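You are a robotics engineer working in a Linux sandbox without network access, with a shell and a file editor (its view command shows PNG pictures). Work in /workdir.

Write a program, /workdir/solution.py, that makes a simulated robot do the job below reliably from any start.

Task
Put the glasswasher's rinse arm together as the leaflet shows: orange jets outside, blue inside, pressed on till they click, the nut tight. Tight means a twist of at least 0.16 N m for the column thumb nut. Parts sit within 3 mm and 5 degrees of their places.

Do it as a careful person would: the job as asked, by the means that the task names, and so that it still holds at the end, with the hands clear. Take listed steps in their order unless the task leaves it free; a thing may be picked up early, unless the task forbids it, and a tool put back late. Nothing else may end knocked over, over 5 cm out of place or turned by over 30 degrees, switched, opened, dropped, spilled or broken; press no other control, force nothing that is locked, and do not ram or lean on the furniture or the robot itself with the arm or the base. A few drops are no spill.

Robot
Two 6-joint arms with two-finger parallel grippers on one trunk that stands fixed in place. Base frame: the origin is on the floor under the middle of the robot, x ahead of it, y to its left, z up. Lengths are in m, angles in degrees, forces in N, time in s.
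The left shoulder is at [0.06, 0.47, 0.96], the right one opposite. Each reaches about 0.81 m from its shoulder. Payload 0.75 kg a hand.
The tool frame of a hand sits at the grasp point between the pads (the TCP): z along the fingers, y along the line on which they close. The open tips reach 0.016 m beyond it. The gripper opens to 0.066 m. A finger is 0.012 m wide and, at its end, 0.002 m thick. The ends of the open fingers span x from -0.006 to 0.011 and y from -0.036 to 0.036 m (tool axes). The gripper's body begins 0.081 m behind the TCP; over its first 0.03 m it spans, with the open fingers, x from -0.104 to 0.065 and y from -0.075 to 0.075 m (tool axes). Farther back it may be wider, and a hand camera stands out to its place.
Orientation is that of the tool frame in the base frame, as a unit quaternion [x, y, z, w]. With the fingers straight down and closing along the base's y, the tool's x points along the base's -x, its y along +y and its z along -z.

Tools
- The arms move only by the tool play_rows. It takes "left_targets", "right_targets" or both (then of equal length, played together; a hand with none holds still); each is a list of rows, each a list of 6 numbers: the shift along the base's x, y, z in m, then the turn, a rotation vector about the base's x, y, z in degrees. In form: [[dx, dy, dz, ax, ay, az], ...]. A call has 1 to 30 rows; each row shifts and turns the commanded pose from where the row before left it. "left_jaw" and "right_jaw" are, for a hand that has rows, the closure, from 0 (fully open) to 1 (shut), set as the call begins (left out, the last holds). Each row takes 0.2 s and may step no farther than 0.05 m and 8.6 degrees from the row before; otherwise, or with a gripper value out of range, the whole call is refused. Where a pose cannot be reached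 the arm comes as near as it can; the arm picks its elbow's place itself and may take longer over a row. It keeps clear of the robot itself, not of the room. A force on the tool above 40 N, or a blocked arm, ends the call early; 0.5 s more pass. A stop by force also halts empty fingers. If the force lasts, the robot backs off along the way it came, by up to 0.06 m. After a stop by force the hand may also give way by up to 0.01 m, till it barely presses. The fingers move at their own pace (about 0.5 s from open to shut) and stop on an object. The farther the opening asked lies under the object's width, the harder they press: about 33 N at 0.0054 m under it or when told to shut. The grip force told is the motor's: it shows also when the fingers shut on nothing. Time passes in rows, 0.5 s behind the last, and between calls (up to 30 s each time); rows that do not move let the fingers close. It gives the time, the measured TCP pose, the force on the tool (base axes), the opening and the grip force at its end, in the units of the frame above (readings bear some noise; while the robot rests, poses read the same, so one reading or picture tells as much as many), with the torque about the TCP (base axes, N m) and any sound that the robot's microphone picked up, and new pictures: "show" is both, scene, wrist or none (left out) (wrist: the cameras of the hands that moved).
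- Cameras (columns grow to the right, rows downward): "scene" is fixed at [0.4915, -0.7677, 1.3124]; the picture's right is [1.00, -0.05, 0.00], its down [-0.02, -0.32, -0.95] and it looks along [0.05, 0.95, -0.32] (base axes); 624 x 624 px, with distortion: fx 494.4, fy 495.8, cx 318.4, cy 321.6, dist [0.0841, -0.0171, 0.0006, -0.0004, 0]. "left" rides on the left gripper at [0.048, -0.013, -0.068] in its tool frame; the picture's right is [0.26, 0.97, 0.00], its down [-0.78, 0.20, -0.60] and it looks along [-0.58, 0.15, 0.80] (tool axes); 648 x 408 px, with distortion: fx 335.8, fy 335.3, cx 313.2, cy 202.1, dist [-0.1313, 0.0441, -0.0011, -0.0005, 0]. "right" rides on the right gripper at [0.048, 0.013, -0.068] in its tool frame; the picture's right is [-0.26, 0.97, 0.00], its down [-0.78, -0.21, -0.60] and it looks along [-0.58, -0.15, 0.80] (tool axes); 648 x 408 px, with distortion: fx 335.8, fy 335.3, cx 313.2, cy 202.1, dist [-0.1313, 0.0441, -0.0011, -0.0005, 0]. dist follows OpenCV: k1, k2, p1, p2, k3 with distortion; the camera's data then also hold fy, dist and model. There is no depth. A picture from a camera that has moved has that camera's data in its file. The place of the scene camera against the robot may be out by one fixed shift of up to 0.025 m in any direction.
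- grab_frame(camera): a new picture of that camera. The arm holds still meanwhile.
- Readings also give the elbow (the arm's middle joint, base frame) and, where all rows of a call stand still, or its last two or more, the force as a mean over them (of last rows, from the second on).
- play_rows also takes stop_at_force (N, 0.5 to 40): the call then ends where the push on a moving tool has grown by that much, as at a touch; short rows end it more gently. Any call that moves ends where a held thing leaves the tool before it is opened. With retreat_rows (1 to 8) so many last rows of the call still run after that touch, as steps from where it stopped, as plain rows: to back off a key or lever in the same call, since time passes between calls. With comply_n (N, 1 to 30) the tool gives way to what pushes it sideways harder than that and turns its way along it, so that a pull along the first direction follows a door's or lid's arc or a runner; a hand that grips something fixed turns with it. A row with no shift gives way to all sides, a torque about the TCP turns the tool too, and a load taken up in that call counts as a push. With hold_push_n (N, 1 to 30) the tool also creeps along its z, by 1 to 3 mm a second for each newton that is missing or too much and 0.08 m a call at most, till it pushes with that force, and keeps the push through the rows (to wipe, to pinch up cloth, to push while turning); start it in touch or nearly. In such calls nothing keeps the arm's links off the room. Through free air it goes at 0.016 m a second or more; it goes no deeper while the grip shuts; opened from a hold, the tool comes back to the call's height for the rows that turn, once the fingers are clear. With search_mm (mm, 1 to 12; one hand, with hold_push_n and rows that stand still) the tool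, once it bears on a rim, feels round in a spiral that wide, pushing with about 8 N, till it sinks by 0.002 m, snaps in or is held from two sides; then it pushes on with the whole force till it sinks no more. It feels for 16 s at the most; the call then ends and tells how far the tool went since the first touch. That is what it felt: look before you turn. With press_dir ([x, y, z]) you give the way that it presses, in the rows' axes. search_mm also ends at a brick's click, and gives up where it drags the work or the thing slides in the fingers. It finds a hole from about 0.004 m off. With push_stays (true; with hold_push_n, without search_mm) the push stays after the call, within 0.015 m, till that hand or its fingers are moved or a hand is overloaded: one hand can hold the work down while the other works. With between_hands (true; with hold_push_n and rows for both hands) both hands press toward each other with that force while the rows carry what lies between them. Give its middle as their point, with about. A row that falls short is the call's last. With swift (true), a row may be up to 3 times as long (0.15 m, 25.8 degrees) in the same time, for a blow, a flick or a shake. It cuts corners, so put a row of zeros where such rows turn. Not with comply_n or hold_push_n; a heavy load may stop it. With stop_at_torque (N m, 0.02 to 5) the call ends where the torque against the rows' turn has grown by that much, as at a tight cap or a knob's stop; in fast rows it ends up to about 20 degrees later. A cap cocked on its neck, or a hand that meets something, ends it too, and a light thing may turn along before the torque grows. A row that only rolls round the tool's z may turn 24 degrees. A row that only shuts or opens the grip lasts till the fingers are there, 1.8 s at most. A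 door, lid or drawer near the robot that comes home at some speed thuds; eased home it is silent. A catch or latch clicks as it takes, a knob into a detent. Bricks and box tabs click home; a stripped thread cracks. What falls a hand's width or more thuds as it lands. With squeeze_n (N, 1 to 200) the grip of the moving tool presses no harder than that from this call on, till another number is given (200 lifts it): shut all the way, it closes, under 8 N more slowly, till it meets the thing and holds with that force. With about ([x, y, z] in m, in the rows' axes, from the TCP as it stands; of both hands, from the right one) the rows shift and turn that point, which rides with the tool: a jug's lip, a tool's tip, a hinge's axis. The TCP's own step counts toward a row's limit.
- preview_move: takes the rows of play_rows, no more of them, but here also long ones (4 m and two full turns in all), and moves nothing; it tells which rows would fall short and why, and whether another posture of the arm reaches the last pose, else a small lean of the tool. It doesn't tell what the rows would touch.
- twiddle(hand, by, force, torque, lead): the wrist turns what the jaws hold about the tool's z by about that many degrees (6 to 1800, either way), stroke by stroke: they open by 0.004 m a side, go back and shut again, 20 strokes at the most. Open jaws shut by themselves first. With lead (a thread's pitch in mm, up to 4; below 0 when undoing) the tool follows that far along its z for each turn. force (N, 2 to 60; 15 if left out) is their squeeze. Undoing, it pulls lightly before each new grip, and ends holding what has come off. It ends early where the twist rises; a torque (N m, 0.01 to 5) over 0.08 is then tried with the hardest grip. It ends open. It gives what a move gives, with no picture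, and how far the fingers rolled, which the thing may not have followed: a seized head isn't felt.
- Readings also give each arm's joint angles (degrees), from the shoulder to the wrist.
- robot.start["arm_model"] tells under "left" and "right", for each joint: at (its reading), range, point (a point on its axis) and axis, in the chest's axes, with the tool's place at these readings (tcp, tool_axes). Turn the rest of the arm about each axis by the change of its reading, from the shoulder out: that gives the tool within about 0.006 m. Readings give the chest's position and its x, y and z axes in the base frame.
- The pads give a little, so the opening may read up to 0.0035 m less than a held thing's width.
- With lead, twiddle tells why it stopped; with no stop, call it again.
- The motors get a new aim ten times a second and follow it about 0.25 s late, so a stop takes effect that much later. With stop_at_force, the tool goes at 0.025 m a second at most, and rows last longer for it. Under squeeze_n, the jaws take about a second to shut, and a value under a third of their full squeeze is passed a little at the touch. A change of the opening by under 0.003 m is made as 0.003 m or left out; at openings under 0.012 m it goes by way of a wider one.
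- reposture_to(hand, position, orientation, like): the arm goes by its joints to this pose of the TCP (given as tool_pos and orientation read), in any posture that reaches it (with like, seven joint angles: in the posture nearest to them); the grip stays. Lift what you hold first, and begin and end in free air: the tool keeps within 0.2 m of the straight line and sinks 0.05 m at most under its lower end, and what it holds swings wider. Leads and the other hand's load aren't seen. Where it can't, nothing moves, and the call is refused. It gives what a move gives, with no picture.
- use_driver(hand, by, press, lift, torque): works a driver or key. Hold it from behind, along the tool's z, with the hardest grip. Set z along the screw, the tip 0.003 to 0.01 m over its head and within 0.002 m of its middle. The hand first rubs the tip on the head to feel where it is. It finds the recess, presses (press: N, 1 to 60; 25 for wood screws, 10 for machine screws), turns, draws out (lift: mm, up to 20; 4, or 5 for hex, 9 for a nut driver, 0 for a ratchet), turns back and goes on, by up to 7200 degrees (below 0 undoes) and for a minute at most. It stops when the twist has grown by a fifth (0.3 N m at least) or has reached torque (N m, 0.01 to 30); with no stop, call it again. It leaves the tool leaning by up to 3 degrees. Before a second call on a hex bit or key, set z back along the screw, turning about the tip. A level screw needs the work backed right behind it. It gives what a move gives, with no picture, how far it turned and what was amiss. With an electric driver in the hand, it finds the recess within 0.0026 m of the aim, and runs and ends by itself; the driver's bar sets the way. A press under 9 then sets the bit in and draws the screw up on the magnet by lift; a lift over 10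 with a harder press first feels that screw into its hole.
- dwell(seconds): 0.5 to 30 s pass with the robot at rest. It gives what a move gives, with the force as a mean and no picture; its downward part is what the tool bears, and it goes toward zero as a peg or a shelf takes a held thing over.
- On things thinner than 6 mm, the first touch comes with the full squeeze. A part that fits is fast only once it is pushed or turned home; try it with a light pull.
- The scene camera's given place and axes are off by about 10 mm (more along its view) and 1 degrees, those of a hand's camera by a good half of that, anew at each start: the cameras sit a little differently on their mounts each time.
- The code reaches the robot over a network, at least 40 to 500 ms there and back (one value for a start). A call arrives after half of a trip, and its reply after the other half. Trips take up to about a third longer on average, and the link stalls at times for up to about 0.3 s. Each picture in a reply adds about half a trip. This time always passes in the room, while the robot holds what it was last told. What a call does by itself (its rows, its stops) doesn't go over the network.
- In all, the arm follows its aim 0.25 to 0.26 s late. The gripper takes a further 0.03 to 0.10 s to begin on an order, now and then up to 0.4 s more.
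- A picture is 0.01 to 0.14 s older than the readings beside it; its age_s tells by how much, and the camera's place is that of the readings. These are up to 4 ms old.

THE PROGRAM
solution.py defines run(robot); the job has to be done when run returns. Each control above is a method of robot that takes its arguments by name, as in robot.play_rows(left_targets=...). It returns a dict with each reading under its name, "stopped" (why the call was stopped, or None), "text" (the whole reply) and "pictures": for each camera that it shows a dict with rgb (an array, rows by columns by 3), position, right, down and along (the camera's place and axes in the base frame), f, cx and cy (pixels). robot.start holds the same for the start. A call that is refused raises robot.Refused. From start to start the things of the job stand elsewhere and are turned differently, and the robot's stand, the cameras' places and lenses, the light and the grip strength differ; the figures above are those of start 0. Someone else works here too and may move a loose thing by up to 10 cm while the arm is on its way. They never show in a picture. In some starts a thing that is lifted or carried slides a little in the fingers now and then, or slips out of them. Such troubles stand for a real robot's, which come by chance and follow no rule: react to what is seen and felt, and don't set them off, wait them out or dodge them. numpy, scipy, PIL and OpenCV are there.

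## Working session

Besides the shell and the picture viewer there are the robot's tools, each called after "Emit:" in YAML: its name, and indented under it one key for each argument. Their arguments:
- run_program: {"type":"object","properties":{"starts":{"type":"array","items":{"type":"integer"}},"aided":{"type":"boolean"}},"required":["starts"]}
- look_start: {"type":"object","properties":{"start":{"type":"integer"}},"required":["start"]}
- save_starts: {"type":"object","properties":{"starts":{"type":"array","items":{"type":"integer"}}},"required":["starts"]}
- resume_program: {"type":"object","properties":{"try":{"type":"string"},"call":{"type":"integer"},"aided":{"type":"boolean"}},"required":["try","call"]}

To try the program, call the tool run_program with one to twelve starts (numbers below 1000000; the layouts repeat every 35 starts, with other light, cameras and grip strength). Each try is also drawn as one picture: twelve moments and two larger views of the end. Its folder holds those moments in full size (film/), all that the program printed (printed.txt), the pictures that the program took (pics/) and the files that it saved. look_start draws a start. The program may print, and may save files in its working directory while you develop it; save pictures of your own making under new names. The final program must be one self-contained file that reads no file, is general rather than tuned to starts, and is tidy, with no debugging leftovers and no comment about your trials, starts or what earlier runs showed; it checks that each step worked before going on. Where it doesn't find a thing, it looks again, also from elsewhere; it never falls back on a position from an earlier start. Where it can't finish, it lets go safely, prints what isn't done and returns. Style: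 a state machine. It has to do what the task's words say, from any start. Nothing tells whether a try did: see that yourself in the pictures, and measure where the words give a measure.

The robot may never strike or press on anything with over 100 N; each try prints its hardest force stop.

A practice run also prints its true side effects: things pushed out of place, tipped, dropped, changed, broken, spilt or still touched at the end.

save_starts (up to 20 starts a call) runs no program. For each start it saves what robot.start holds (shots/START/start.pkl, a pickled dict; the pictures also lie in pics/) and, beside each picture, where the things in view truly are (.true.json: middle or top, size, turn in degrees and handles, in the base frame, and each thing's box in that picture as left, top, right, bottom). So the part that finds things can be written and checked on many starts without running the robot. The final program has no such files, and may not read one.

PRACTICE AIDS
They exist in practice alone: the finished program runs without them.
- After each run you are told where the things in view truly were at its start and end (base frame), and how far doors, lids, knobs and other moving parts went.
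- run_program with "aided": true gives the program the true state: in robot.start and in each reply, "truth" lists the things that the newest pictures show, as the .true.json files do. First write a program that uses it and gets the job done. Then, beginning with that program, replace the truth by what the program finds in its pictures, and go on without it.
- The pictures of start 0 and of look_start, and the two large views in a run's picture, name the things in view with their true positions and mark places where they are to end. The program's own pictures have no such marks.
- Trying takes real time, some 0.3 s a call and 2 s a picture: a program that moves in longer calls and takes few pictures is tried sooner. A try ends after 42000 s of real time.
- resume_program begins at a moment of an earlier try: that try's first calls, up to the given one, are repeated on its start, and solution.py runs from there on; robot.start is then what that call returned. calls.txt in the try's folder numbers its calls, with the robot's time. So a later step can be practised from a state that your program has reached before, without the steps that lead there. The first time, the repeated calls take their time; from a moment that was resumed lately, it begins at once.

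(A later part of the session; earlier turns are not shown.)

```bash
cd /workdir && sed -n 1,330p src/90_job.py
```

```text
# ------------------------------------------------------------------ the job

PECKS = np.array([(0, 0, 0), (0, 0, 0), (1.3, 0, 0), (0.6, 1.3, 0), (0.6, -1.3, 0), (-1.3, 0, 0)]) * MM
STIRS = (1.2 * MM, 2.2 * MM)
# The rinse arm rocks on its column, so a spigot gives way outward under a jet: by a share of its radius.
ARM_PLAY, SPIGOT_GIVE = 3.6 * DEG, 0.006
HARDEST_PRESS = 34
ASTRIDE_COLUMN = 20 * MM
NUT_GRIP = 8 * MM
TIGHT_TWIST = 0.26
MOST_SETBACKS = 8
MOST_SEARCHES = 6
MOST_PRESSES = 6
MOST_STEPS = 500


def aligned(tool, hold, axis, place):
    """The tool's pose, turned as little as need be, that has the held part at a place and along an axis."""
    axes = turn_onto((tool @ hold)[:3, 2], axis) @ tool[:3, :3]
    return frame(axes, place - axes @ hold[:3, 3])


def squared(shape, hold):
    """A part's pose in the tool frame, once the closing pads have brought it to the middle and squared it up."""
    axis = hold[:3, 2]
    axes = turn_onto(axis, axis * ([0, 1, 0] if abs(axis[1]) > 0.7 else [1, 0, 1])) @ hold[:3, :3]
    middle = UP * 0.016 * (shape is ARM)
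    hold = frame(axes, carry(hold, middle) * [1, 0, 1] - axes @ middle)
    return hold @ FLIP if GRIPS[shape].flips and hold[2, 2] > 0 else hold


def fit_to_mount(load):
    """Whether a part is held so that it can go onto its seat, the fingertips staying clear of what is under it."""
    shape, hold = load.part.shape, load.hold
    tips = carry(inverse(hold), np.vstack(both_fingers(FINGER_TIP, load.opening)))
    if shape is NUT and abs(hold[0, 3]) > 2.2 * MM:
        return False
    upright = GRIPS[shape].mountable(hold, (4 if shape is NUT else 8) * DEG)
    return bool(upright) and tips[:, 2].min() > shape.low - 2 * MM


class Job(Mover):
    """The state machine. Each state is a method that returns the next state, or None at the end."""

    def __init__(self, robot):
        super().__init__(Rig(robot))
        self.part = self.hand = self.planner = self.choice = None
        self.surveys = self.presses = self.unheard = 0
        self.inspected = False

    # ---- getting to know the place

    def survey(self):
        """Both cameras look over the board; their pictures calibrate the arms and show where the parts lie."""
        self.surveys += 1
        if self.surveys > 3:
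            return self.finish
        views = []
        for hand in self.hands:
            self.rig.take_command(hand)
        for pair in SURVEY:
            tools = [frame(attitude(*np.radians(p[3:])), p[:3] + UP * 0.01 * (self.surveys - 1)) for p in pair]
            goals = {hand: hand.joints_for(tool) for hand, tool in zip(self.hands, tools)}
            paths = {hand: hand.path_by_joints(q) for hand, q in goals.items() if not np.isnan(q).any()}
            if paths and self.rig.follow(paths, rest=2, look=True):
                views += [self.rig.view(hand) for hand in paths]
        misfit, matches = calibrate(self.hands, views) if len(views) >= 12 else (math.inf, 0)
        board = Board.find(views) if misfit < 2.5 and matches > 100 else None
        if board is None:
            for hand in self.hands:
                hand.set_errors(np.zeros(15))
            return self.survey
        scene = self.scene = Scene(self.hands, board)
        for part in sorted(scene.parts, key=lambda part: -part.shape.radius * (part.shape is not NUT)):
            find_again(part, views, scene)
        scene.lay_ground(clutter_heights(views, board, scene.things()))
        return self.choose

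    def choose(self):
        """Turns to the next part in the leaflet's order; of two jets alike, to the easier one."""
        scene = self.scene
        if self.unlatched() and all(sum(jet.done for jet in jets) == 2 for jets in scene.jets()):
            return self.press_home
        todo = [part for part in scene.parts if not part.done]
        if not todo:
            return self.finish if self.inspected else self.inspect
        if self.part is None or self.part.name != todo[0].name:
            self.presses = 0
            for hand in self.hands:
                hand.shunned.clear()
        found = [part for part in todo if part.name == todo[0].name and part.pose is not None and not part.mounted]
        self.part = (found + todo)[0]
        if len(found) > 1:
            self.part = min(found, key=lambda part: scene.planner(part).pick(part.pose, roughly=True).cost)
        if self.part.mounted:
            return self.verify
        if self.part.pose is None:
            return self.seek
        return self.stand_column if self.part is scene.column else self.look_closely

    def look_at(self, point, distance, earlier=(), hands=None, near=None):
        """A view of a point by an empty hand, in a list; an empty list if there is no way to see it."""
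        obstacles, eyes = self.scene.obstacles(), [view.eye for view in earlier]
        empty = [hand for hand in self.hands if not hand.load]
        hand, q = look_pose(hands or empty, obstacles, point, distance, eyes, near)
        if hand is None:
            hand, q = look_pose(empty, obstacles, point, distance + 0.05, eyes)
        if hand is None:
            return []
        self.hand = hand
        return [self.travel(hand, q, look=True, opening=FULL_OPENING)]

    def seek(self):
        """Looks for a part that isn't where it was: round that place, all over the board, and last on its seat."""
        part, scene = self.part, self.scene
        sweep = carry(scene.board.pose, [(x, y, 0) for x in (-0.28, -0.14, 0, 0.14, 0.3) for y in (-0.12, 0.06)])
        views, refuted = [], []
        if part.pose is not None:
            last = part.pose[:3, 3] * [1, 1, 0] + UP * BOARD
            sweep = [last, last, last] + sorted(sweep, key=lambda point: np.linalg.norm(point - last))
            refuted = [(part.shape, part.pose)] * (part.searches % 2)
        part.pose = None
        part.searches += 1
        for point in sweep if part.searches <= MOST_SEARCHES else ():
            views += self.look_at(point, WIDE, views)
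            if views and find_again(part, views[-4:], scene, refuted):
                return self.choose
        if part.placed and part.spigot in [seat.spigot for seat in scene.seats(part)]:
            scene.mount(part, part.spigot)
        raise Setback(f'the {part.name} is nowhere to be seen')

    def look_closely(self):
        part, scene = self.part, self.scene
        choice = scene.planner(part, roughly=True).pick(part.pose, roughly=True)
        near = choice.hand.joints_for(hover_over(choice.tool)) if np.isfinite(choice.cost) else None
        views = self.look_at(middle_of(part), CLOSE, hands=None if near is None else [choice.hand], near=near)
        if not (views and find_again(part, views, scene)):
            views += self.look_at(middle_of(part), CLOSE + 0.03, views)
            if not (views and find_again(part, views, scene)):
                return self.seek
        return self.pick

    # ---- taking and carrying

    def grasp(self, choice):
        """Closes the fingers on the current part; False if it isn't as expected from near."""
        part, hand = self.part, choice.hand
        self.hand = hand
        view = self.travel(hand, hand.joints_for(hover_over(choice.tool)), look=True, opening=choice.opening)
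        fit = fit_from_near(part, view, self.scene)
        if fit.score < 0.45:
            return False
        tool = fit.pose @ inverse(part.pose) @ choice.tool
        part.pose = fit.pose
        point = choice.hold[:3, 3] * (part.shape not in (ARM, COLUMN))
        self.glide(hand, shifted(tool, UP * 9 * MM))
        self.settle(hand, shifted(tool, UP * 9 * MM), 1.5 * MM, point, 3 * MM)
        self.glide(hand, tool, 0.025, free=False)
        self.settle(hand, tool, 0.8 * MM, point, 1.6 * MM, 3)
        hold = inverse(hand.pose) @ part.pose
        self.set_jaws(hand, 0)
        if abs(hand.opening - choice.width + 1.2 * MM) > 2.2 * MM:
            raise Setback(f'the fingers missed the {part.name}')
        if part.shape is not COLUMN:
            hand.load = Load(part, squared(part.shape, hold), hand.opening)
        return True

    def release(self, opening, rise):
        """Lets go and draws the hand up; returns its view from there."""
        self.let_go({self.hand: opening})
        return self.follow(self.hand, self.hand.path_up(rise), look=True)

    def stand_column(self):
        """The column is too heavy to lift. If it overhangs the board or stands too far off, it is slid."""
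        column, scene = self.part, self.scene
        views = self.look_at(middle_of(column), CLOSE + 0.04, hands=self.hands[:1])
        if not (views and find_again(column, views, scene)):
            return self.seek
        stand = scene.best_stand()
        shift = (stand - column.pose[:3, 3]) * [1, 1, 0]
        if np.linalg.norm(shift) < 12 * MM or column.moves >= 3:
            column.pose = frame(None, column.pose[:3, 3])
            column.done = True
            return self.choose
        column.moves += 1
        choice = plan_slide(self.hands, scene.obstacles(column), column.pose, shift)
        if not np.isfinite(choice.cost) or not self.grasp(choice):
            raise Setback('the column could not be gripped')
        hand = self.hand
        upright = frame(turn_onto(column.pose[:3, 2], UP) @ column.pose[:3, :3], stand)
        goal = upright @ inverse(column.pose) @ hand.pose
        self.drag(hand, goal, 9 * unit(shift) + 4 * UP)
        self.relax(hand)
        column.pose = frame(None, stand + (hand.pose - goal)[:3, 3] * [1, 1, 0])
        self.release(choice.opening + 0.01, 0.06)
        return self.stand_column

    def pick(self):
        """Takes the part up. If it is hemmed in, the rinse arm is turned aside, or the fingers make do with less."""
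        part, scene = self.part, self.scene
        self.planner = scene.planner(part)
        for rooms in ROOMS:
            choice = self.planner.pick(part.pose, rooms=rooms)
            if np.isfinite(choice.cost):
                break
            turn = scene.arm.mounted and part.turns < 3 and scene.best_turn(part, rooms)
            if turn:
                part.turns += 1
                return functools.partial(self.turn_arm, *turn)
        else:
            raise Setback(f'no hand can take the {part.name} where it lies')
        if not self.grasp(choice):
            raise Setback(f'the {part.name} is not where it was')
        hand, part.placed, part.screwed = self.hand, False, 0
        self.glide(hand, shifted(hand.pose, UP * 10 * MM))
        fit_in_hand(hand.load, self.glide(hand, hover_over(choice.tool), look=True))
        return self.carry

    def turn_arm(self, angle, choice):
        scene, hand = self.scene, choice.hand
        self.part, scene.arm.done = scene.arm, False
        if not self.grasp(choice):
            raise Setback('the rinse arm is not where it was')
        scene.mount(scene.arm)
        steps = np.linspace(0, angle, math.ceil(abs(angle) / (5 * DEG)) + 1)[1:]
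        path = hand.joints_for(np.array([swung(hand.pose, scene.arm.pose[:3, 3], step) for step in steps]))
        if not np.abs(np.diff([hand.q, *path], axis=0)).max() < 20 * DEG:
            raise Setback('the rinse arm cannot be turned that far')
        self.follow(hand, list(path), free=False)
        scene.yaw += angle
        scene.restack()
        return functools.partial(self.verify, self.release(choice.opening, 0.045))

    def carry(self):
        """Decides, by how the part lies in the hand, whether it goes onto its seat or is laid down first."""
        part, load = self.part, self.hand.load
        self.choice = self.planner.place(self.hand, load.hold, load.opening + 1.2 * MM, fit_to_mount(load))
        if self.choice is None or not np.isfinite(self.choice.cost):
            raise Setback(f'there is no place to bring the {part.name}')
        if self.choice.seat is None:
            return self.lay_down
        return {JET: self.set_jet, NUT: self.set_nut}.get(part.shape, self.thread_on)

    def lay_down(self):
        part, hand, choice = self.part, self.hand, self.choice
        stage, load = choice.tool @ choice.hold, hand.load
        fit_in_hand(load, self.travel(hand, hand.joints_for(hover_over(choice.tool)), look=True))
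        tool = aligned(choice.tool, load.hold, stage[:3, 2], stage[:3, 3])
        self.glide(hand, shifted(tool, UP * 9 * MM))
        self.lower(hand, tool, (3 * MM, -1.5 * MM), load.hold[:3, 3])
        part.pose = plain(part.shape, self.scene.board.rest(part.shape, hand.pose @ load.hold))
        self.release(choice.opening + 4 * MM, 0.035)
        part.moves += 1
        if part.moves > 3:
            raise Setback(f'the {part.name} keeps lying awkwardly')
        return self.look_closely if self.scene.column.done else self.choose

    def look_over_seat(self, tool, seat):
        """Holds the part beside and above its seat and brings both up to date.

        Returns the view, and the state to go on with if the part can't be mounted as planned.
        """
        part, hand, scene = self.part, self.hand, self.scene
        view = self.travel(hand, hand.joints_for(seat.lookout(hand, tool, part.shape)), look=True)
        fit_in_hand(hand.load, view)
        if not fit_assembly(view, scene):
            return view, self.find_seat
        pose = tool @ hand.load.hold
        astray = np.linalg.norm((pose - scene.seat_of(part.shape, seat.spigot))[:2, 3])
        if astray < 15 * MM and fit_to_mount(hand.load) and tilt_of(pose) < 12 * DEG:
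            return view, None
        return view, self.replan

    def replan(self):
        self.part.plans += 1
        if self.part.plans % 3 == 0:
            raise Setback(f'the {self.part.name} does not line up with its seat')
        self.planner = self.scene.planner(self.part)
        return self.carry

    def find_seat(self):
        """Looks for the column with the other hand, since it isn't seen where it was."""
        scene, holder, views = self.scene, self.hand, []
        bare = len(scene.stack()) == 1
        found = False
        while not found:
            view = self.look_at(middle_of(scene.column), WIDE, views) if len(views) < 3 else []
            if not view:
                raise Setback('the column is not where it was')
            views += view
            found = find_again(scene.column, views, scene) if bare else fit_assembly(views[-1], scene, 0.11)
        self.hand = holder
        if bare and np.linalg.norm((scene.best_stand() - scene.column.pose[:3, 3])[:2]) > 20 * MM:
            scene.column.done, scene.column.moves = False, 0
            return self.put_aside
        return self.replan

    # ---- mounting

    def thread_on(self):
        """Slides the ring, the arm or the collar down the column."""
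        part, hand, choice = self.part, self.hand, self.choice
        _, instead = self.look_over_seat(choice.tool, choice.seat)
        if instead:
            return instead
        hold, slide = hand.load.hold, choice.seat.slide
        point = hold[:3, 3]
        tool = aligned(choice.tool, hold, UP, self.scene.seat_of(part.shape)[:3, 3])
        self.glide(hand, shifted(tool, UP * (slide + 7 * MM)))
        self.settle(hand, shifted(tool, UP * (slide + 7 * MM)), 1 * MM, point, 3 * MM)
        heights = np.r_[np.arange(slide - 7 * MM, 3 * MM, -8 * MM), -1 * MM]
        if self.lower(hand, tool, heights, point, STIRS) > max(slide - 19 * MM, 4.5 * MM):
            self.glide(hand, shifted(tool, UP * (slide + 10 * MM)), free=False)
            raise Setback(f'the {part.name} caught on the stud')
        self.relax(hand)
        part.pose = hand.pose @ hold
        self.scene.mount(part)
        return functools.partial(self.verify, self.release(choice.opening, 0.045))

    def ease_down(self):
        """Runs the open fingers down both sides of the column, onto a part that may hang on it askew."""
        part, scene = self.part, self.scene
        seat, = scene.seats(part)
        choice = plan_ease(self.hands, scene.obstacles(*scene.stack()), part.shape, seat)
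        if not np.isfinite(choice.cost):
            return functools.partial(self.verify, eased=True)
        hand = self.hand = choice.hand
        above, point = shifted(choice.tool, UP * (seat.slide + seat.GAP)), FINGER_TIP.mean(0) * [1, 0, 1]
        part.pose = shifted(part.pose, UP * (seat.slide + seat.GAP))
        try:
```

```bash
cd /workdir && sed -n 330,610p src/90_job.py
```

```text
        try:
            self.travel(hand, hand.joints_for(above), opening=ASTRIDE_COLUMN)
        finally:
            scene.restack()
        self.settle(hand, above, 1 * MM, point, 4 * MM)
        self.lower(hand, choice.tool, np.r_[np.arange(seat.slide, 3 * MM, -8 * MM), 0], point, STIRS)
        return functools.partial(self.verify, self.release(0.05, 0.045), eased=True)

    def set_jet(self):
        """Puts a jet over its spigot and presses it on."""
        part, hand, scene, choice = self.part, self.hand, self.scene, self.choice
        x, tool, seat, wanted = choice.seat.spigot, choice.tool, choice.seat, self.rig.latched + 1
        for attempt, peck in enumerate(PECKS):
            view, instead = self.look_over_seat(tool, seat)
            if instead:
                return instead
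            sighted = sight_spigot(view, scene, x)
            place = scene.seat_of(JET, x)[:3, 3] if sighted is None else sighted
            hold, outward = hand.load.hold, level(scene.yaw) * np.sign(x)
            point = hold[:3, 3]
            aim = place + outward * abs(x) * SPIGOT_GIVE + rot_z(heading(outward)) @ peck
            tool = aligned(tool, hold, UP + outward * 0.4 * ARM_PLAY, aim)
            if sighted is None and attempt == 0:
                continue
            above = shifted(tool, UP * (seat.slide + 6 * MM))
            self.glide(hand, shifted(above, UP * 6 * MM))
            self.glide(hand, above, 0.025)
            self.settle(hand, above, 0.6 * MM, point, 3 * MM)
            height = self.lower(hand, tool, np.arange(seat.slide - 3 * MM, -11 * MM, -4 * MM), point)
            if height < seat.slide - abs(x) * ARM_PLAY - 2.2 * MM or self.rig.latched >= wanted:
                scene.mount(part, x)
                self.press([hand], wanted)
                return functools.partial(self.verify, self.release(choice.opening, 0.03))
            self.glide(hand, shifted(above, UP * 6 * MM), free=False)
        raise Setback(f'the {part.name} would not go over its spigot')

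    def unlatched(self):
        """How many of the mounted jets have yet to click."""
        return max(0, sum(map(len, self.scene.jets())) - self.rig.latched - self.unheard)

    def press(self, hands, wanted):
        """Presses ever harder on the jets in these hands, till so many are latched, they slide, or the column tips."""
        starts = {hand: hand.q + hand.middle + hand.sense * LAG_HALF_BAND for hand in hands}
        lopsided, before = abs(sum(hand.load.part.spigot for hand in hands)) > 0.1, hands[0].pose
        heights = []

        def push(force):
            self.send_both({hand: [start + self.pushing(hand, -force * UP, hand.load.hold[:3, 3])]
                            for hand, start in starts.items()}, rest=2)
            heights.append([(hand.pose @ hand.load.hold)[2, 3] for hand in hands])
            return np.subtract(heights[0], heights[-1]).max()

        for force in np.arange(4 if lopsided else 9, HARDEST_PRESS, 2.5):
            if self.rig.latched >= wanted or push(force) > (2.5 if lopsided else 7) * MM or \
                    max(np.linalg.norm(hand.force) for hand in hands) > HARDEST_PRESS:
                break
        if lopsided:
            self.glide(hands[0], before, 0.025, free=False)
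        elif len(heights) > 1:
            push(9)

    def press_home(self):
        """Takes the two jets of one colour, one in each hand, and presses on both at once to keep the column level."""
        scene, pairs = self.scene, self.scene.jets()
        jets = pairs[-1 if self.presses == MOST_PRESSES // 2 else 0]
        self.part = jets[self.presses % 2]
        self.presses += 1
        if self.presses > MOST_PRESSES:
            self.unheard, self.presses = self.unheard + self.unlatched(), 0
            return self.choose
        obstacles = scene.obstacles(*jets)
        choices = plan_pair(self.hands, obstacles, [jet.pose for jet in jets]) or \
            {jets.index(self.part): plan_press(self.hands, obstacles, self.part.pose)}
        for index, choice in choices.items():
            self.part = jets[index]
            self.part.done = False
            if not (np.isfinite(choice.cost) and self.grasp(choice)):
                raise Setback(f'the {self.part.name} could not be gripped on its spigot')
        self.press([choice.hand for choice in choices.values()], self.rig.latched + self.unlatched())
        self.let_go({choice.hand: choice.opening for choice in choices.values()})
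        for choice in choices.values():
            self.hand = choice.hand
            self.follow(self.hand, self.hand.path_up(0.03))
        scene.restack()
        if self.unlatched():
            raise Setback('a jet has not clicked')
        return self.choose

    def set_nut(self):
        """Sets the nut on the stud and gives it its first turn before letting go."""
        part, hand, choice = self.part, self.hand, self.choice
        for peck in PECKS:
            _, instead = self.look_over_seat(choice.tool, choice.seat)
            if instead:
                return instead
            point, slide = hand.load.hold[:3, 3], choice.seat.slide
            axes = attitude(heading(-choice.tool[:3, 0]))
            tool = frame(axes, self.scene.seat_of(NUT)[:3, 3] + 0.8 * peck - axes @ point)
            above = shifted(tool, UP * (slide + 5 * MM))
            self.glide(hand, shifted(above, UP * 6 * MM))
            self.glide(hand, above, 0.025)
            self.settle(hand, above, 0.5 * MM, point)
            if self.lower(hand, tool, np.array([2, -2, -5]) * MM, point) < 2.5 * MM:
                self.roll(hand, STROKE[1])
                self.relax(hand)
                before = hand.pose
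                self.glide(hand, shifted(before, UP * 6 * MM), 0.025, free=False)
                if hand.pose[2, 3] < before[2, 3] + 3 * MM:
                    self.relax(hand)
                    part.screwed = STROKE[1] - STROKE[0]
                    self.scene.mount(part)
                    part.pose = plain(NUT, hand.pose @ hand.load.hold)
                    hand.load = None
                    return self.screw_nut
            self.follow(hand, hand.path_up(above[2, 3] + 8 * MM - hand.pose[2, 3]), free=False)
        raise Setback('the thumb nut would not start on its thread')

    def regrip_nut(self, squeeze, push):
        """Opens, rolls back and grips the nut anew from straight above; returns the command without the push."""
        nut, hand = self.part, self.hand
        self.set_jaws(hand, 0.043)
        view = self.roll(hand, STROKE[0], look=True)
        guess = slide(NUT, frame(None, nut.pose[:3, 3]), [view], 7 * MM)[0]
        fit = Fit(NUT, guess, freedom(1.5 * MM, rise=0.7 * MM), [view], reaches=(5, 3, 3))
        if fit.score < 0.4:
            raise Setback('the thumb nut is not where it was')
        nut.pose = fit.pose
        tool = frame(attitude(heading(-hand.pose[:3, 0])), nut.pose[:3, 3] + UP * NUT_GRIP)
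        self.settle(hand, tool, 0.8 * MM, slack=1.5 * MM, tries=6)
        self.set_jaws(hand, 0, squeeze)
        if abs(hand.opening - 0.0286) > 2.5 * MM:
            raise Setback('the fingers missed the thumb nut')
        free = hand.command.copy()
        self.send(hand, [free + self.pushing(hand, -push * UP)])
        return free

    def screw_nut(self):
        """Runs the nut down stroke by stroke; near its seat in short turns, till the twist says that it is tight."""
        nut, hand = self.part, self.hand
        idle, rising = [], False
        while not nut.tight:
            travel = nut.screwed / (2 * math.pi) * THREAD_PITCH
            if travel > NUT_TRAVEL + 5 * MM:
                nut.screwed = 0
                raise Setback('the thumb nut does not come tight')
            far = travel < NUT_TRAVEL - 4 * MM
            free = self.regrip_nut(*((15, 4) if far else (200, 8)))
            start = hand.q[5]
            while hand.command[5] < STROKE[1] - DEG and not nut.tight:
                self.roll(hand, min(STROKE[1], hand.command[5] + (110 if far else 7 if rising else 20) * DEG))
                twist = -hand.torques[5] - min(np.median(idle + [0.05]), 0.12)
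                if twist > 0.75 * TIGHT_TWIST:
                    self.send(hand, [])
                    twist = (twist - hand.torques[5] - min(np.median(idle + [0.05]), 0.12)) / 2
                rising |= twist > 0.08 and not far
                idle += [] if rising else [-hand.torques[5]]
                nut.tight = twist > TIGHT_TWIST
            nut.screwed += hand.q[5] - start
            nut.pose = shifted(nut.pose, -UP * THREAD_PITCH * (hand.q[5] - start) / (2 * math.pi))
            self.send(hand, [np.r_[free[:5], hand.q[5]]])
        return functools.partial(self.verify, self.release(0.05, 0.04))

    # ---- checking

    def verify(self, view=None, eased=False):
        """Makes sure that the part is on its seat; takes it as loose again if it isn't seen there from any side."""
        part, scene = self.part, self.scene
        views, located = [view] if view else [], False
        for attempt in range(4):
            if attempt or not views:
                views += self.look_at(middle_of(part), CLOSE + 0.02 * attempt, views)
            if not views or not fit_assembly(views[-1], scene):
                continue
            located = True
            if seen_in_place(part, views[-1], scene):
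                if part.shape is NUT and not part.tight:
                    return self.reach_nut
                part.done = True
                return self.choose
        if part.shape in (RING, ARM, COLLAR) and not eased:
            return self.ease_down
        if located or not (part.tight or part.shape is JET):
            part.mounted = part.tight = False
        raise Setback(f'the {part.name} is not seen on its seat')

    def reach_nut(self):
        """Comes back over a nut that is on its thread but not yet tight."""
        nut = self.part
        tools = np.array([frame(attitude(yaw), nut.pose[:3, 3] + UP * 0.04) for yaw in TURNS])
        options = [(hand, q) for hand in self.hands for q in hand.joints_for(tools) if not np.isnan(q).any()]
        if not options:
            raise Setback('no hand can turn the thumb nut')
        hand, q = min(options, key=lambda option: abs(option[1][5] - STROKE[0]) + posture_costs(option[1]))
        self.hand = hand
        fit_assembly(self.travel(hand, q, look=True, opening=0.05), self.scene)
        self.glide(hand, frame(hand.pose_at(q)[:3, :3], nut.pose[:3, 3] + UP * (NUT_GRIP + 2 * MM)), 0.04)
        return self.screw_nut

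    def inspect(self):
        """A last look at the whole. What that doesn't show is checked from near, and any repair calls for another."""
        scene = self.scene
        doubted = [part for part in scene.parts if part.shape in (JET, NUT)]
        for view in self.look_at(middle_of(scene.arm), WIDE):
            if fit_assembly(view, scene):
                doubted = [part for part in doubted if not seen_in_place(part, view, scene)]
        for part in doubted:
            part.done = False
        self.inspected = True
        return self.choose

    def recover(self, setback):
        """Gets the hand into free air and goes on from what is then known, or gives up on a part that keeps failing."""
        print(f'Setback: {setback}.')
        part, scene = self.part, self.scene
        if part is None:
            return self.survey
        part.setbacks += 1
        self.inspected = False
        for hand in self.hands:
            if hand is self.hand or not parked(hand):
                hand.shunned.append(hand.q)
                if hand.load and (hand.tied or hand.opening < hand.load.opening - 4 * MM):
                    self.lose_load(hand)
                self.draw_off(hand)
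        holder = next((hand for hand in self.hands if hand.load), None)
        if holder:
            self.hand = holder
            return self.put_aside if part.setbacks % 2 == 0 or part.setbacks >= MOST_SETBACKS else self.carry
        if part.pose is not None and part not in scene.stack():
            part.pose = plain(part.shape, scene.board.rest(part.shape, part.pose))
        return self.finish if part.setbacks >= MOST_SETBACKS else self.choose

    def lose_load(self, hand):
        """Notes where the part left the hand. Right over a seat, it may well have landed on that."""
        part = hand.load.part
        if not part.mounted:
            part.pose = hand.pose @ hand.load.hold
            for seat in self.scene.seats(part):
                if np.linalg.norm((seat.pose - part.pose)[:2, 3]) < 8 * MM:
                    self.scene.mount(part, seat.spigot)
        hand.load = None

    def put_aside(self):
        """Lays the load down, so that it can be taken anew."""
        load, scene = self.hand.load, self.scene
        self.planner = scene.planner(self.part, roughly=True)
        self.choice = self.planner.place(self.hand, load.hold, load.opening + 1.2 * MM, may_mount=False)
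        if self.choice is None or not np.isfinite(self.choice.cost) or self.part.setbacks > MOST_SETBACKS + 1:
            return self.finish
        return self.lay_down

    def finish(self):
        """Lets go of what is held, takes both hands clear and says what isn't done."""
        if self.scene is None:
            print('Not done: the parts board was not found, so nothing is put together.')
            return None
        for hand in self.hands:
            for move in (self.set_down, self.park):
                try:
                    move(hand)
                except Setback as setback:
                    print(f'While clearing off: {setback}.')
        missing = [part.name for part in self.scene.parts if not part.done]
        missing += ['a jet was not heard to click'] * bool(self.unheard or self.unlatched())
        print('Not done: ' + ', '.join(missing) + '.' if missing else 'The rinse arm is put together.')
        return None


def run(robot):
    """Steps through the states. A fit that fails on odd pictures counts as a setback like any other."""
    job = Job(robot)
    state = job.survey
    for _ in range(MOST_STEPS):
        try:
            state = state()
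        except (Setback, ValueError, cv2.error) as setback:
            state = functools.partial(job.recover, setback)
        if state is None:
            return
    job.finish()
```

```bash
cd /workdir && cat src/60_finding.py src/85_seeing.py
```

```text
# ------------------------------------------------------------------ finding things

CELL = 2 * MM
XS, YS = np.arange(0.1, 0.96, CELL), np.arange(-0.6, 0.76, CELL)
BOARD_SIZE = np.array([0.58, 0.255])
BOARD_SHAPE = Shape(Bar([(-290, -127.5), (290, -127.5), (290, 127.5), (-290, 127.5)], -0.5, 0))
PEG = Shape(Turned([(0, 0), (4, 0), (4, 7), (0, 7)]))
PEGS = np.array([[-0.125, -0.068, 0], [0.125, -0.068, 0]])


def cells_of(points):
    """Row and column of the level grid under each point."""
    return (np.clip(np.round((points[..., 0] - XS[0]) / CELL), 0, len(XS) - 1).astype(int),
            np.clip(np.round((points[..., 1] - YS[0]) / CELL), 0, len(YS) - 1).astype(int))


def covered(view, things, margin=2):
    """Mask of the pixels that the fingers or these things (shape, pose) take up."""
    mask = np.zeros_like(view.hidden)
    for shape, pose in things:
        if (pose[:3, 3] - view.eye) @ view.camera[:3, 2] > 0:
            shape.draw(mask, pose, view)
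    return view.hidden | cv2.dilate(mask, np.ones((2 * margin + 1,) * 2))


def evidence(views, colours, height, others=(), stride=1):
    """Per cell of the level grid, the share of the views that show one of these colours there.

    On the finest grid, which is for small parts, only what differs from its surroundings counts.
    """
    xs, ys = XS[::stride], YS[::stride]
    votes, looks = np.zeros((2, len(xs), len(ys)), np.float32)
    for view in views:
        uv, seen = top_down(view, xs, ys, height)
        shown = sample(np.isin(view.colours, colours).astype(np.float32), uv)
        if stride == 1:
            rgb = sample(view.rgb, uv)
            shown *= np.clip(cv2.absdiff(rgb, cv2.medianBlur(rgb, 29)).max(2) / np.float32(25) - 0.6, 0, 1)
        steep = 1 / (1 + ((xs[:, None] - view.eye[0]) ** 2 + (ys - view.eye[1]) ** 2) / (view.eye[2] - height) ** 2)
        weight = steep * (seen & (steep > 0.12) & (sample(covered(view, others), uv) == 0))
        votes += weight * shown
        looks += weight
    return votes / (looks + 0.05)


def standing_out(shown, size, margin, angles=(0.0,), stride=1, count=5):
    """Where a patch of this size (a diameter, or length and width) most stands out: score, place and angle."""
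    reach = round((np.max(size) / 2 + margin) * 1.1 / (CELL * stride))
    x, y = np.mgrid[-reach:reach + 1, -reach:reach + 1] * CELL * stride
    scores = []
    for a in angles:
        along, across = x * math.cos(a) + y * math.sin(a), y * math.cos(a) - x * math.sin(a)
        beyond = np.hypot(x, y) - size / 2 if np.isscalar(size) else \
            np.maximum(np.abs(along) - size[0] / 2, np.abs(across) - size[1] / 2)
        inner, outer = beyond <= 0, (beyond > 0) & (beyond < margin)
        scores.append(cv2.filter2D(shown, -1, (inner / inner.sum() - outer / outer.sum()).astype(np.float32)))
    best = np.max(scores, 0)
    rows, columns = np.nonzero((best == cv2.dilate(best, np.ones((9, 9)))) & (best > 0.1))
    peaks = sorted(zip(best[rows, columns], rows, columns), reverse=True)[:count]
    return [(score, np.array([XS[i * stride], YS[j * stride], BOARD]), angles[np.argmax([s[i, j] for s in scores])])
            for score, i, j in peaks]


def best_views(views, shape, pose, count):
    """The views that show most of a thing, from near."""
    def worth(view):
        uv = view.project(carry(pose, shape.skin[::7]))
        shown = np.mean(view.inside(uv) & (sample(view.hidden, uv) == 0))
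        return shown ** 2 / np.linalg.norm(view.eye - pose[:3, 3])
    ranked = sorted(views, key=worth, reverse=True)[:count]
    return [view for view in ranked if worth(view) > 0.35 * worth(ranked[0]) > 0]


class Board:
    """The green board on the top: the ground that the parts lie on."""

    def __init__(self, pose):
        self.pose = pose

    @classmethod
    def find(cls, views):
        shown = evidence(views, (GREEN,), BOARD, stride=3)
        for score, place, angle in standing_out(shown, BOARD_SIZE, 0.03, np.radians(np.arange(-130, -49, 2.5)), 3, 1):
            if score > 0.5:
                guess = frame(rot_z(angle), place)
                return cls(Fit(BOARD_SHAPE, guess, freedom(0.005, turn=0.03, rise=0), views, reaches=(10, 6, 4)).pose)
        return None

    def beyond(self, points):
        """How far outside the board's edge the points lie; below zero on it."""
        return (np.abs(carry(inverse(self.pose), points)[..., :2]) - BOARD_SIZE / 2).max(-1)

    def rest(self, shape, pose, eye=None):
        """The pose, moved up or down (or along the line of sight) till the shape rests on the board or the top."""
        way = UP if eye is None else (eye - pose[:3, 3]) / max(eye[2] - pose[2, 3], 0.03)
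        for _ in range(3):
            skin = carry(pose, shape.skin)
            ground = BOARD - np.clip((self.beyond(skin) + 2 * MM) / (3 * MM), 0, 1) * BOARD_THICKNESS
            pose = shifted(pose, way * (ground - skin[:, 2]).max())
        return pose


def lying(tilt, toward):
    return rot_z(toward) @ rot_y(tilt)


def tilt_of(pose):
    return angle_between(pose[:3, 2], UP)


def rested_fit(shape, guess, views, board, others):
    """Fits a thing that lies on the ground, preferring to have it flat, unless the pictures show it leaning."""
    free = Fit(shape, guess, freedom(4 * MM, 12 * DEG, 12 * DEG, 3 * MM), views, others, (8, 5, 4, 3))
    if shape in (ARM, COLUMN):
        axes = turn_onto(free.pose[:3, 2], UP) @ free.pose[:3, :3]
    else:
        axes = lying(round(tilt_of(free.pose) / (90 * DEG)) * 90 * DEG, heading(free.pose[:3, 2]))
    guess = board.rest(shape, frame(axes, free.pose[:3, 3]), views[0].eye)
    flat = Fit(shape, guess, freedom(3 * MM, 0, 8 * DEG, 1.5 * MM), views, others, (5, 3, 3))
    guess = board.rest(shape, free.pose, views[0].eye)
    leaning = Fit(shape, guess, freedom(3 * MM, 5 * DEG, 5 * DEG, 2 * MM), views, others, (4, 3, 3))
    at_edge = np.ptp(np.sign(board.beyond(carry(leaning.pose, 1.15 * shape.skin)))) > 0
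    leaning.score -= 0.04 if at_edge else 0.15
    return max(flat, leaning, key=lambda fit: fit.score)


def recognise(shape, place, angle, views, board, others):
    """The best fit of a shape near a place, out of all the ways it may lie."""
    tilts = {ARM: (), COLUMN: (10,), RING: (30, 60, 90), COLLAR: (30, 60, 90)}.get(shape, (30, 60, 90, 120, 150))
    ways = [rot_z(angle)] + [lying(t * DEG, a * DEG) for t in tilts for a in range(0, 360, 30)]
    ways += [lying(math.pi, 0)] if shape in (NUT, JET) else []
    views = best_views(views, shape, frame(ways[0], place), 4)
    if not views:
        return None
    guesses = [slide(shape, board.rest(shape, frame(way, place)), views[:3], 10 * MM, others) for way in ways]
    guesses = [guesses[0]] + sorted(guesses[1:], key=lambda g: -g[1])[:4]
    return max((rested_fit(shape, guess, views, board, others) for guess, _ in guesses), key=lambda fit: fit.score)


# How each kind of part stands out from above: size of its patch, margin round it, height, angles to try, stride.
PATCHES = {COLUMN: (0.124, 0.02, 0.922, (0.0,), 2), ARM: ((0.28, 0.028), 0.014, 0.926, np.radians(range(0, 180, 4)), 2),
           RING: (0.032, 0.012, 0.918, (0.0,), 1), NUT: (0.028, 0.012, 0.918, (0.0,), 1),
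           COLLAR: (0.026, 0.012, 0.915, (0.0,), 1), JET: (0.019, 0.012, 0.915, (0.0,), 1)}
LOOK_ALIKE = {RING: NUT, NUT: RING}
SURE = {COLUMN: 0.5, ARM: 0.55, RING: 0.66, COLLAR: 0.64, JET: 0.62, NUT: 0.62}


def search(shape, colours, views, board, others=(), wanted=1):
    """Fits of the things of this shape and colour that the views show on or near the board, the likeliest first."""
    size, margin, height, angles, stride = PATCHES[shape]
    shown = evidence(views, colours, height, others, stride)
    peaks = [peak for peak in standing_out(shown, size, margin, angles, stride, 30) if board.beyond(peak[1]) < 0.18]
    found = []
    for _, place, angle in sorted(peaks, key=lambda p: max(0, 2 * board.beyond(p[1])) - p[0])[:wanted + 5]:
        fit = recognise(shape, place, angle, views, board, others)
        if fit is None or fit.score < 0.75 * SURE[shape]:
            continue
        if any(np.linalg.norm((other.pose - fit.pose)[:3, 3]) < 0.012 for other in found):
            continue
        rival = shape in LOOK_ALIKE and recognise(LOOK_ALIKE[shape], place, angle, views, board, others)
        if not rival or rival.score < fit.score:
            found.append(fit)
        if sum(fit.score > SURE[shape] for fit in found) >= wanted:
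            break
    return sorted(found, key=lambda fit: -fit.score)[:wanted]


def clutter_heights(views, board, things):
    """How high other things may stand round the board: behind it, and wherever the views show no bare top."""
    cells = np.stack([*np.meshgrid(XS, YS, indexing='ij'), np.zeros((len(XS), len(YS)))], -1)
    behind = carry(inverse(board.pose), cells)[..., 1] - BOARD_SIZE[1] / 2
    bare = np.kron(evidence(views, (WOOD, ORANGE, PALE), TABLE, stride=2), np.ones((2, 2)))[:len(XS), :len(YS)]
    taken = (bare < 0.4) & (board.beyond(cells) > 0.012) & (behind > -BOARD_SIZE[1] - 0.06)
    heights = np.minimum(1.3 * CELL * cv2.distanceTransform(taken.astype(np.uint8), cv2.DIST_L2, 3), 0.11)
    heights = np.maximum(heights, np.interp(behind, [0.036, 0.04, 0.08, 0.15, 0.16], [0, 0.065, 0.105, 0.105, 0.25]))
    own = np.zeros(heights.shape, np.float32)
    for shape, pose in things:
        stamp(own, shape.chunks, pose)
        heights[np.linalg.norm((cells - pose[:3, 3])[..., :2], axis=-1) < 0.06] *= 0.3
    return np.where(cv2.dilate(own, np.ones((21, 21))) > 0, TABLE, TABLE + heights).astype(np.float32)


def stamp(heights, chunks, pose):
    """Raises a map of heights to the top of each chunk, over the chunk's outline."""
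    for chunk in chunks:
        points = carry(pose, chunk)
        cells = np.stack(cells_of(points)[::-1], -1).astype(np.int32)
        low, high = cells.min(0), cells.max(0) + 1
        patch = heights[low[1]:high[1], low[0]:high[0]]
        inside = cv2.fillConvexPoly(np.zeros(patch.shape, np.uint8), cv2.convexHull(cells - low), 1)
        np.maximum(patch, inside * points[:, 2].max(), out=patch)


# ------------------------------------------------------------------ keeping track of the parts

SURVEY = [((0.38, 0.42, 1.07, 20, -5, -10), (0.30, 0.04, 1.07, -30, -15, 15)),
          ((0.46, 0.34, 1.07, 50, -20, -15), (0.42, -0.04, 1.07, 0, 10, 15)),
          ((0.46, 0.22, 1.07, 80, -5, -15), (0.42, -0.20, 1.10, -40, 0, 5)),
          ((0.52, 0.28, 1.10, -20, 10, 5), (0.46, -0.16, 1.07, 60, -5, -15)),
          ((0.38, 0.32, 1.10, -10, -15, -15), (0.34, -0.14, 1.07, 60, -10, 0)),
          ((0.46, 0.28, 1.10, -90, -20, 15), (0.36, -0.26, 1.07, 100, -20, -5)),
          ((0.38, 0.08, 1.07, -70, 10, 5), (0.52, -0.32, 1.07, 50, -10, -5)),
          ((0.38, 0.14, 1.07, -10, -15, -5), (0.36, -0.30, 1.07, 20, -10, 15))]
CLOSE, WIDE = 0.16, 0.25


def plain(shape, pose):
    """The pose without a round part's turn about its own axis, and with a washer's upper face up."""
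    if shape is ARM:
        return pose
    axis = pose[:3, 2] * (-1 if GRIPS[shape].flips and pose[2, 2] < 0 else 1)
    return frame(lying(angle_between(axis, UP), heading(axis)), pose[:3, 3])


def middle_of(part):
    return carry(part.pose, UP * (0.016 if part.shape in (ARM, COLUMN) else 0))


def colour_share(part, pose, views):
    """How much of a part's place in the pictures has its colour."""
    masks = [(part.shape.draw(np.zeros_like(view.hidden), pose, view) > 0) & (view.hidden == 0) for view in views]
    return sum(np.isin(v.colours[m], part.colours).sum() for v, m in zip(views, masks)) / (sum(map(np.sum, masks)) + 1)


def convincing(part, fit):
    return fit is not None and fit.score > SURE[part.shape] and colour_share(part, fit.pose, fit.views) > 0.2


def find_again(part, views, scene, ignoring=()):
    """Brings a loose part's pose up to date, looking where it was and then wherever the views reach."""
    others, fit = [*scene.things(part), *ignoring], None
    if part.pose is not None:
        guess = slide(part.shape, part.pose, views, 12 * MM, others)[0]
        fit = rested_fit(part.shape, guess, views, scene.board, others)
        if part.shape in (JET, NUT) or not convincing(part, fit):
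            rival = recognise(part.shape, guess[:3, 3], heading(guess[:3, 0]), views, scene.board, others)
            fit = rival if rival and rival.score > fit.score + 0.02 else fit
    if not convincing(part, fit):
        fit = next(iter(search(part.shape, part.colours, views, scene.board, others)), None)
    if convincing(part, fit):
        part.pose = plain(part.shape, fit.pose)
    return convincing(part, fit)


def fit_from_near(part, view, scene):
    """The fit of a loose part just ahead of the fingers."""
    others = scene.things(part)
    leaning = abs(math.sin(2 * tilt_of(part.pose))) > 0.05
    free = freedom(3 * MM, 3 * DEG * leaning, 8 * DEG, 2.5 * MM)
    guesses = [slide(part.shape, shifted(part.pose, UP * z * MM), [view], 9 * MM, others) for z in (-3, 0, 3)]
    return Fit(part.shape, max(guesses, key=lambda guess: guess[1])[0], free, [view], others, (6, 4, 3, 3))


def fit_in_hand(load, view):
    """Brings the pose of a held part up to date; it may have slid or turned between the pads."""
    shape, axes, taken = load.part.shape, view.tool[:3, :3], view.tool @ load.taken
    free = np.kron(np.eye(2), axes) * [1.5 * MM, 0.4 * MM, 1.5 * MM, 0.7 * DEG, 2.5 * DEG, 0.7 * DEG]
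    pitches, twists = (0, -10, 10, -20, 20, -35, 35), (0,)
    if shape is ARM:
        free = np.c_[free, np.r_[0, 0, 0, taken[:3, 2] * 2 * DEG]]
        pitches, twists = (0, -4, 4, -8, 8, -14, 14, -22, 22), (0, -4, 4, -9, 9)
    fit = Fit(shape, taken, free, [view], reaches=(6, 4, 3, 3))
    turned = [nudged(taken @ frame(rot_z(twist * DEG)), np.r_[0, 0, 0, axes[:, 1] * pitch * DEG])
              for pitch in pitches for twist in twists]
    guesses = [slide(shape, guess, [view], 11 * MM, plane=axes.T[::2]) for guess in turned]
    slid = Fit(shape, max(guesses, key=lambda guess: guess[1])[0], 2 * free, [view], reaches=(6, 4, 3, 3))
    if slid.score > fit.score + 0.1:
        fit, load.taken = slid, inverse(view.tool) @ slid.pose
    load.hold = inverse(view.tool) @ fit.pose
    load.part.pose = fit.pose
    return fit


def fit_assembly(view, scene, radius=35 * MM):
    """Brings the column's place and the yaw of the rinse arm, which spins on it, up to date."""
    shape, others = scene.assembly(), scene.things(*scene.stack())
    last = scene.board.rest(COLUMN, frame(rot_z(scene.yaw), scene.column.pose[:3, 3]))
    free = freedom(2 * MM, 0.4 * DEG, 2 * DEG * scene.arm.mounted, 1 * MM)

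    def fit_round(pose, sweep, reach):
        turns = np.radians(np.arange(-sweep, sweep + 1, 3)) if scene.arm.mounted else [0]
        guesses = [slide(shape, pose @ frame(rot_z(turn)), [view], reach, others) for turn in turns]
        guess, _ = max(guesses, key=lambda guess: guess[1] * (1 - 25 * np.linalg.norm((guess[0] - pose)[:3, 3])))
        return Fit(shape, guess, free, [view], others, (8, 6, 4, 3, 3))

    fit = fit_round(last, 6, 9 * MM)
    if fit.score < 0.55:
        for pose in (last, slide(COLUMN, last, [view], radius, others)[0]):
            fit = max(fit, fit_round(pose, 90, 5 * MM), key=lambda fit: fit.score * fit.count ** 0.3)
    if fit.score < (0.42 if fit.count > 60 else 0.5) or fit.count < 28:
        return False
    scene.column.pose = frame(None, carry(fit.pose, UP * 0.9 * STUD_TOP) - UP * 0.9 * STUD_TOP)
    scene.yaw = heading(fit.pose[:3, 0])
    scene.restack()
    return True


def black_hole(view, point, hidden):
    """The pixel of the small black hole that lies near a point; None if none is seen there."""
    uv, scale = view.project(point), view.focal[0] / np.linalg.norm(point - view.eye)
    size = 2 * round(8 * MM * scale) + 1
    if not view.inside(uv, 6):
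        return None
    light = cv2.getRectSubPix(view.rgb.max(2), (size, size), tuple(uv), patchType=cv2.CV_32F)
    kernel = cv2.getStructuringElement(cv2.MORPH_ELLIPSE, (size // 3 | 1,) * 2)
    around = cv2.morphologyEx(light, cv2.MORPH_CLOSE, kernel)
    dark = 1 - (light + 10) / (around + 10)
    offsets = np.dstack(np.meshgrid(*[np.arange(size) - size // 2] * 2))
    near = np.linalg.norm(offsets, axis=2) < 3.5 * MM * scale
    blob = cv2.GaussianBlur(dark, (0, 0), 0.7 * MM * scale) * near
    peak = offsets.reshape(-1, 2)[blob.argmax()]
    within = np.linalg.norm(offsets - peak, axis=2) < 2.2 * MM * scale
    if blob.max() < 0.2 or sample(hidden, uv + offsets[within]).any():
        return None
    weights = np.clip(dark[within] - 0.4 * blob.max(), 0, 0.4 * blob.max())
    return uv + weights @ offsets[within] / weights.sum()


def sight_spigot(view, scene, spigot):
    """Where a jet belongs, by the black holes of the spigots and mounted jets; None if this spigot's isn't seen."""
    arm, taken = scene.arm.pose, [part.spigot for part in scene.stack()]
    hidden = covered(view, [(shape, pose) for shape, pose in scene.things(*scene.stack()) if pose[2, 3] > arm[2, 3]], 0)
    holes = {x: np.array([x, 0, SEAT_HEIGHTS[JET] + JET.high if x in taken else ARM.high]) for x in SPIGOTS}
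    seen = {x: black_hole(view, carry(arm, hole), hidden) for x, hole in holes.items()}
    seen = {x: uv for x, uv in seen.items() if uv is not None}
    if spigot not in seen:
        return None
    free = freedom(1 * MM, 0.3 * DEG, 0.7 * DEG, 1 * MM)

    def misfits(steps):
        pose = nudged(arm, free @ steps)
        return np.r_[np.ravel([view.project(carry(pose, holes[x])) - uv for x, uv in seen.items()]) / 0.5, steps]

    pose = nudged(arm, free @ least_squares(misfits, np.zeros(free.shape[1]), loss='soft_l1').x)
    return view.on_plane([seen[spigot]], carry(pose, holes[spigot])[2])[0] + UP * (SEAT_HEIGHTS[JET] - ARM.high)


def seen_in_place(part, view, scene):
    """Whether a view shows a mounted part where it belongs."""
    others = scene.things(part)
    guess = slide(part.shape, part.pose, [view], 3 * MM, others)[0]
    fit = Fit(part.shape, guess, freedom(1.5 * MM, 2 * DEG, rise=2 * MM), [view], others, (5, 3, 3))
    return fit.score > 0.45 and colour_share(part, fit.pose, [view]) > 0.2
```

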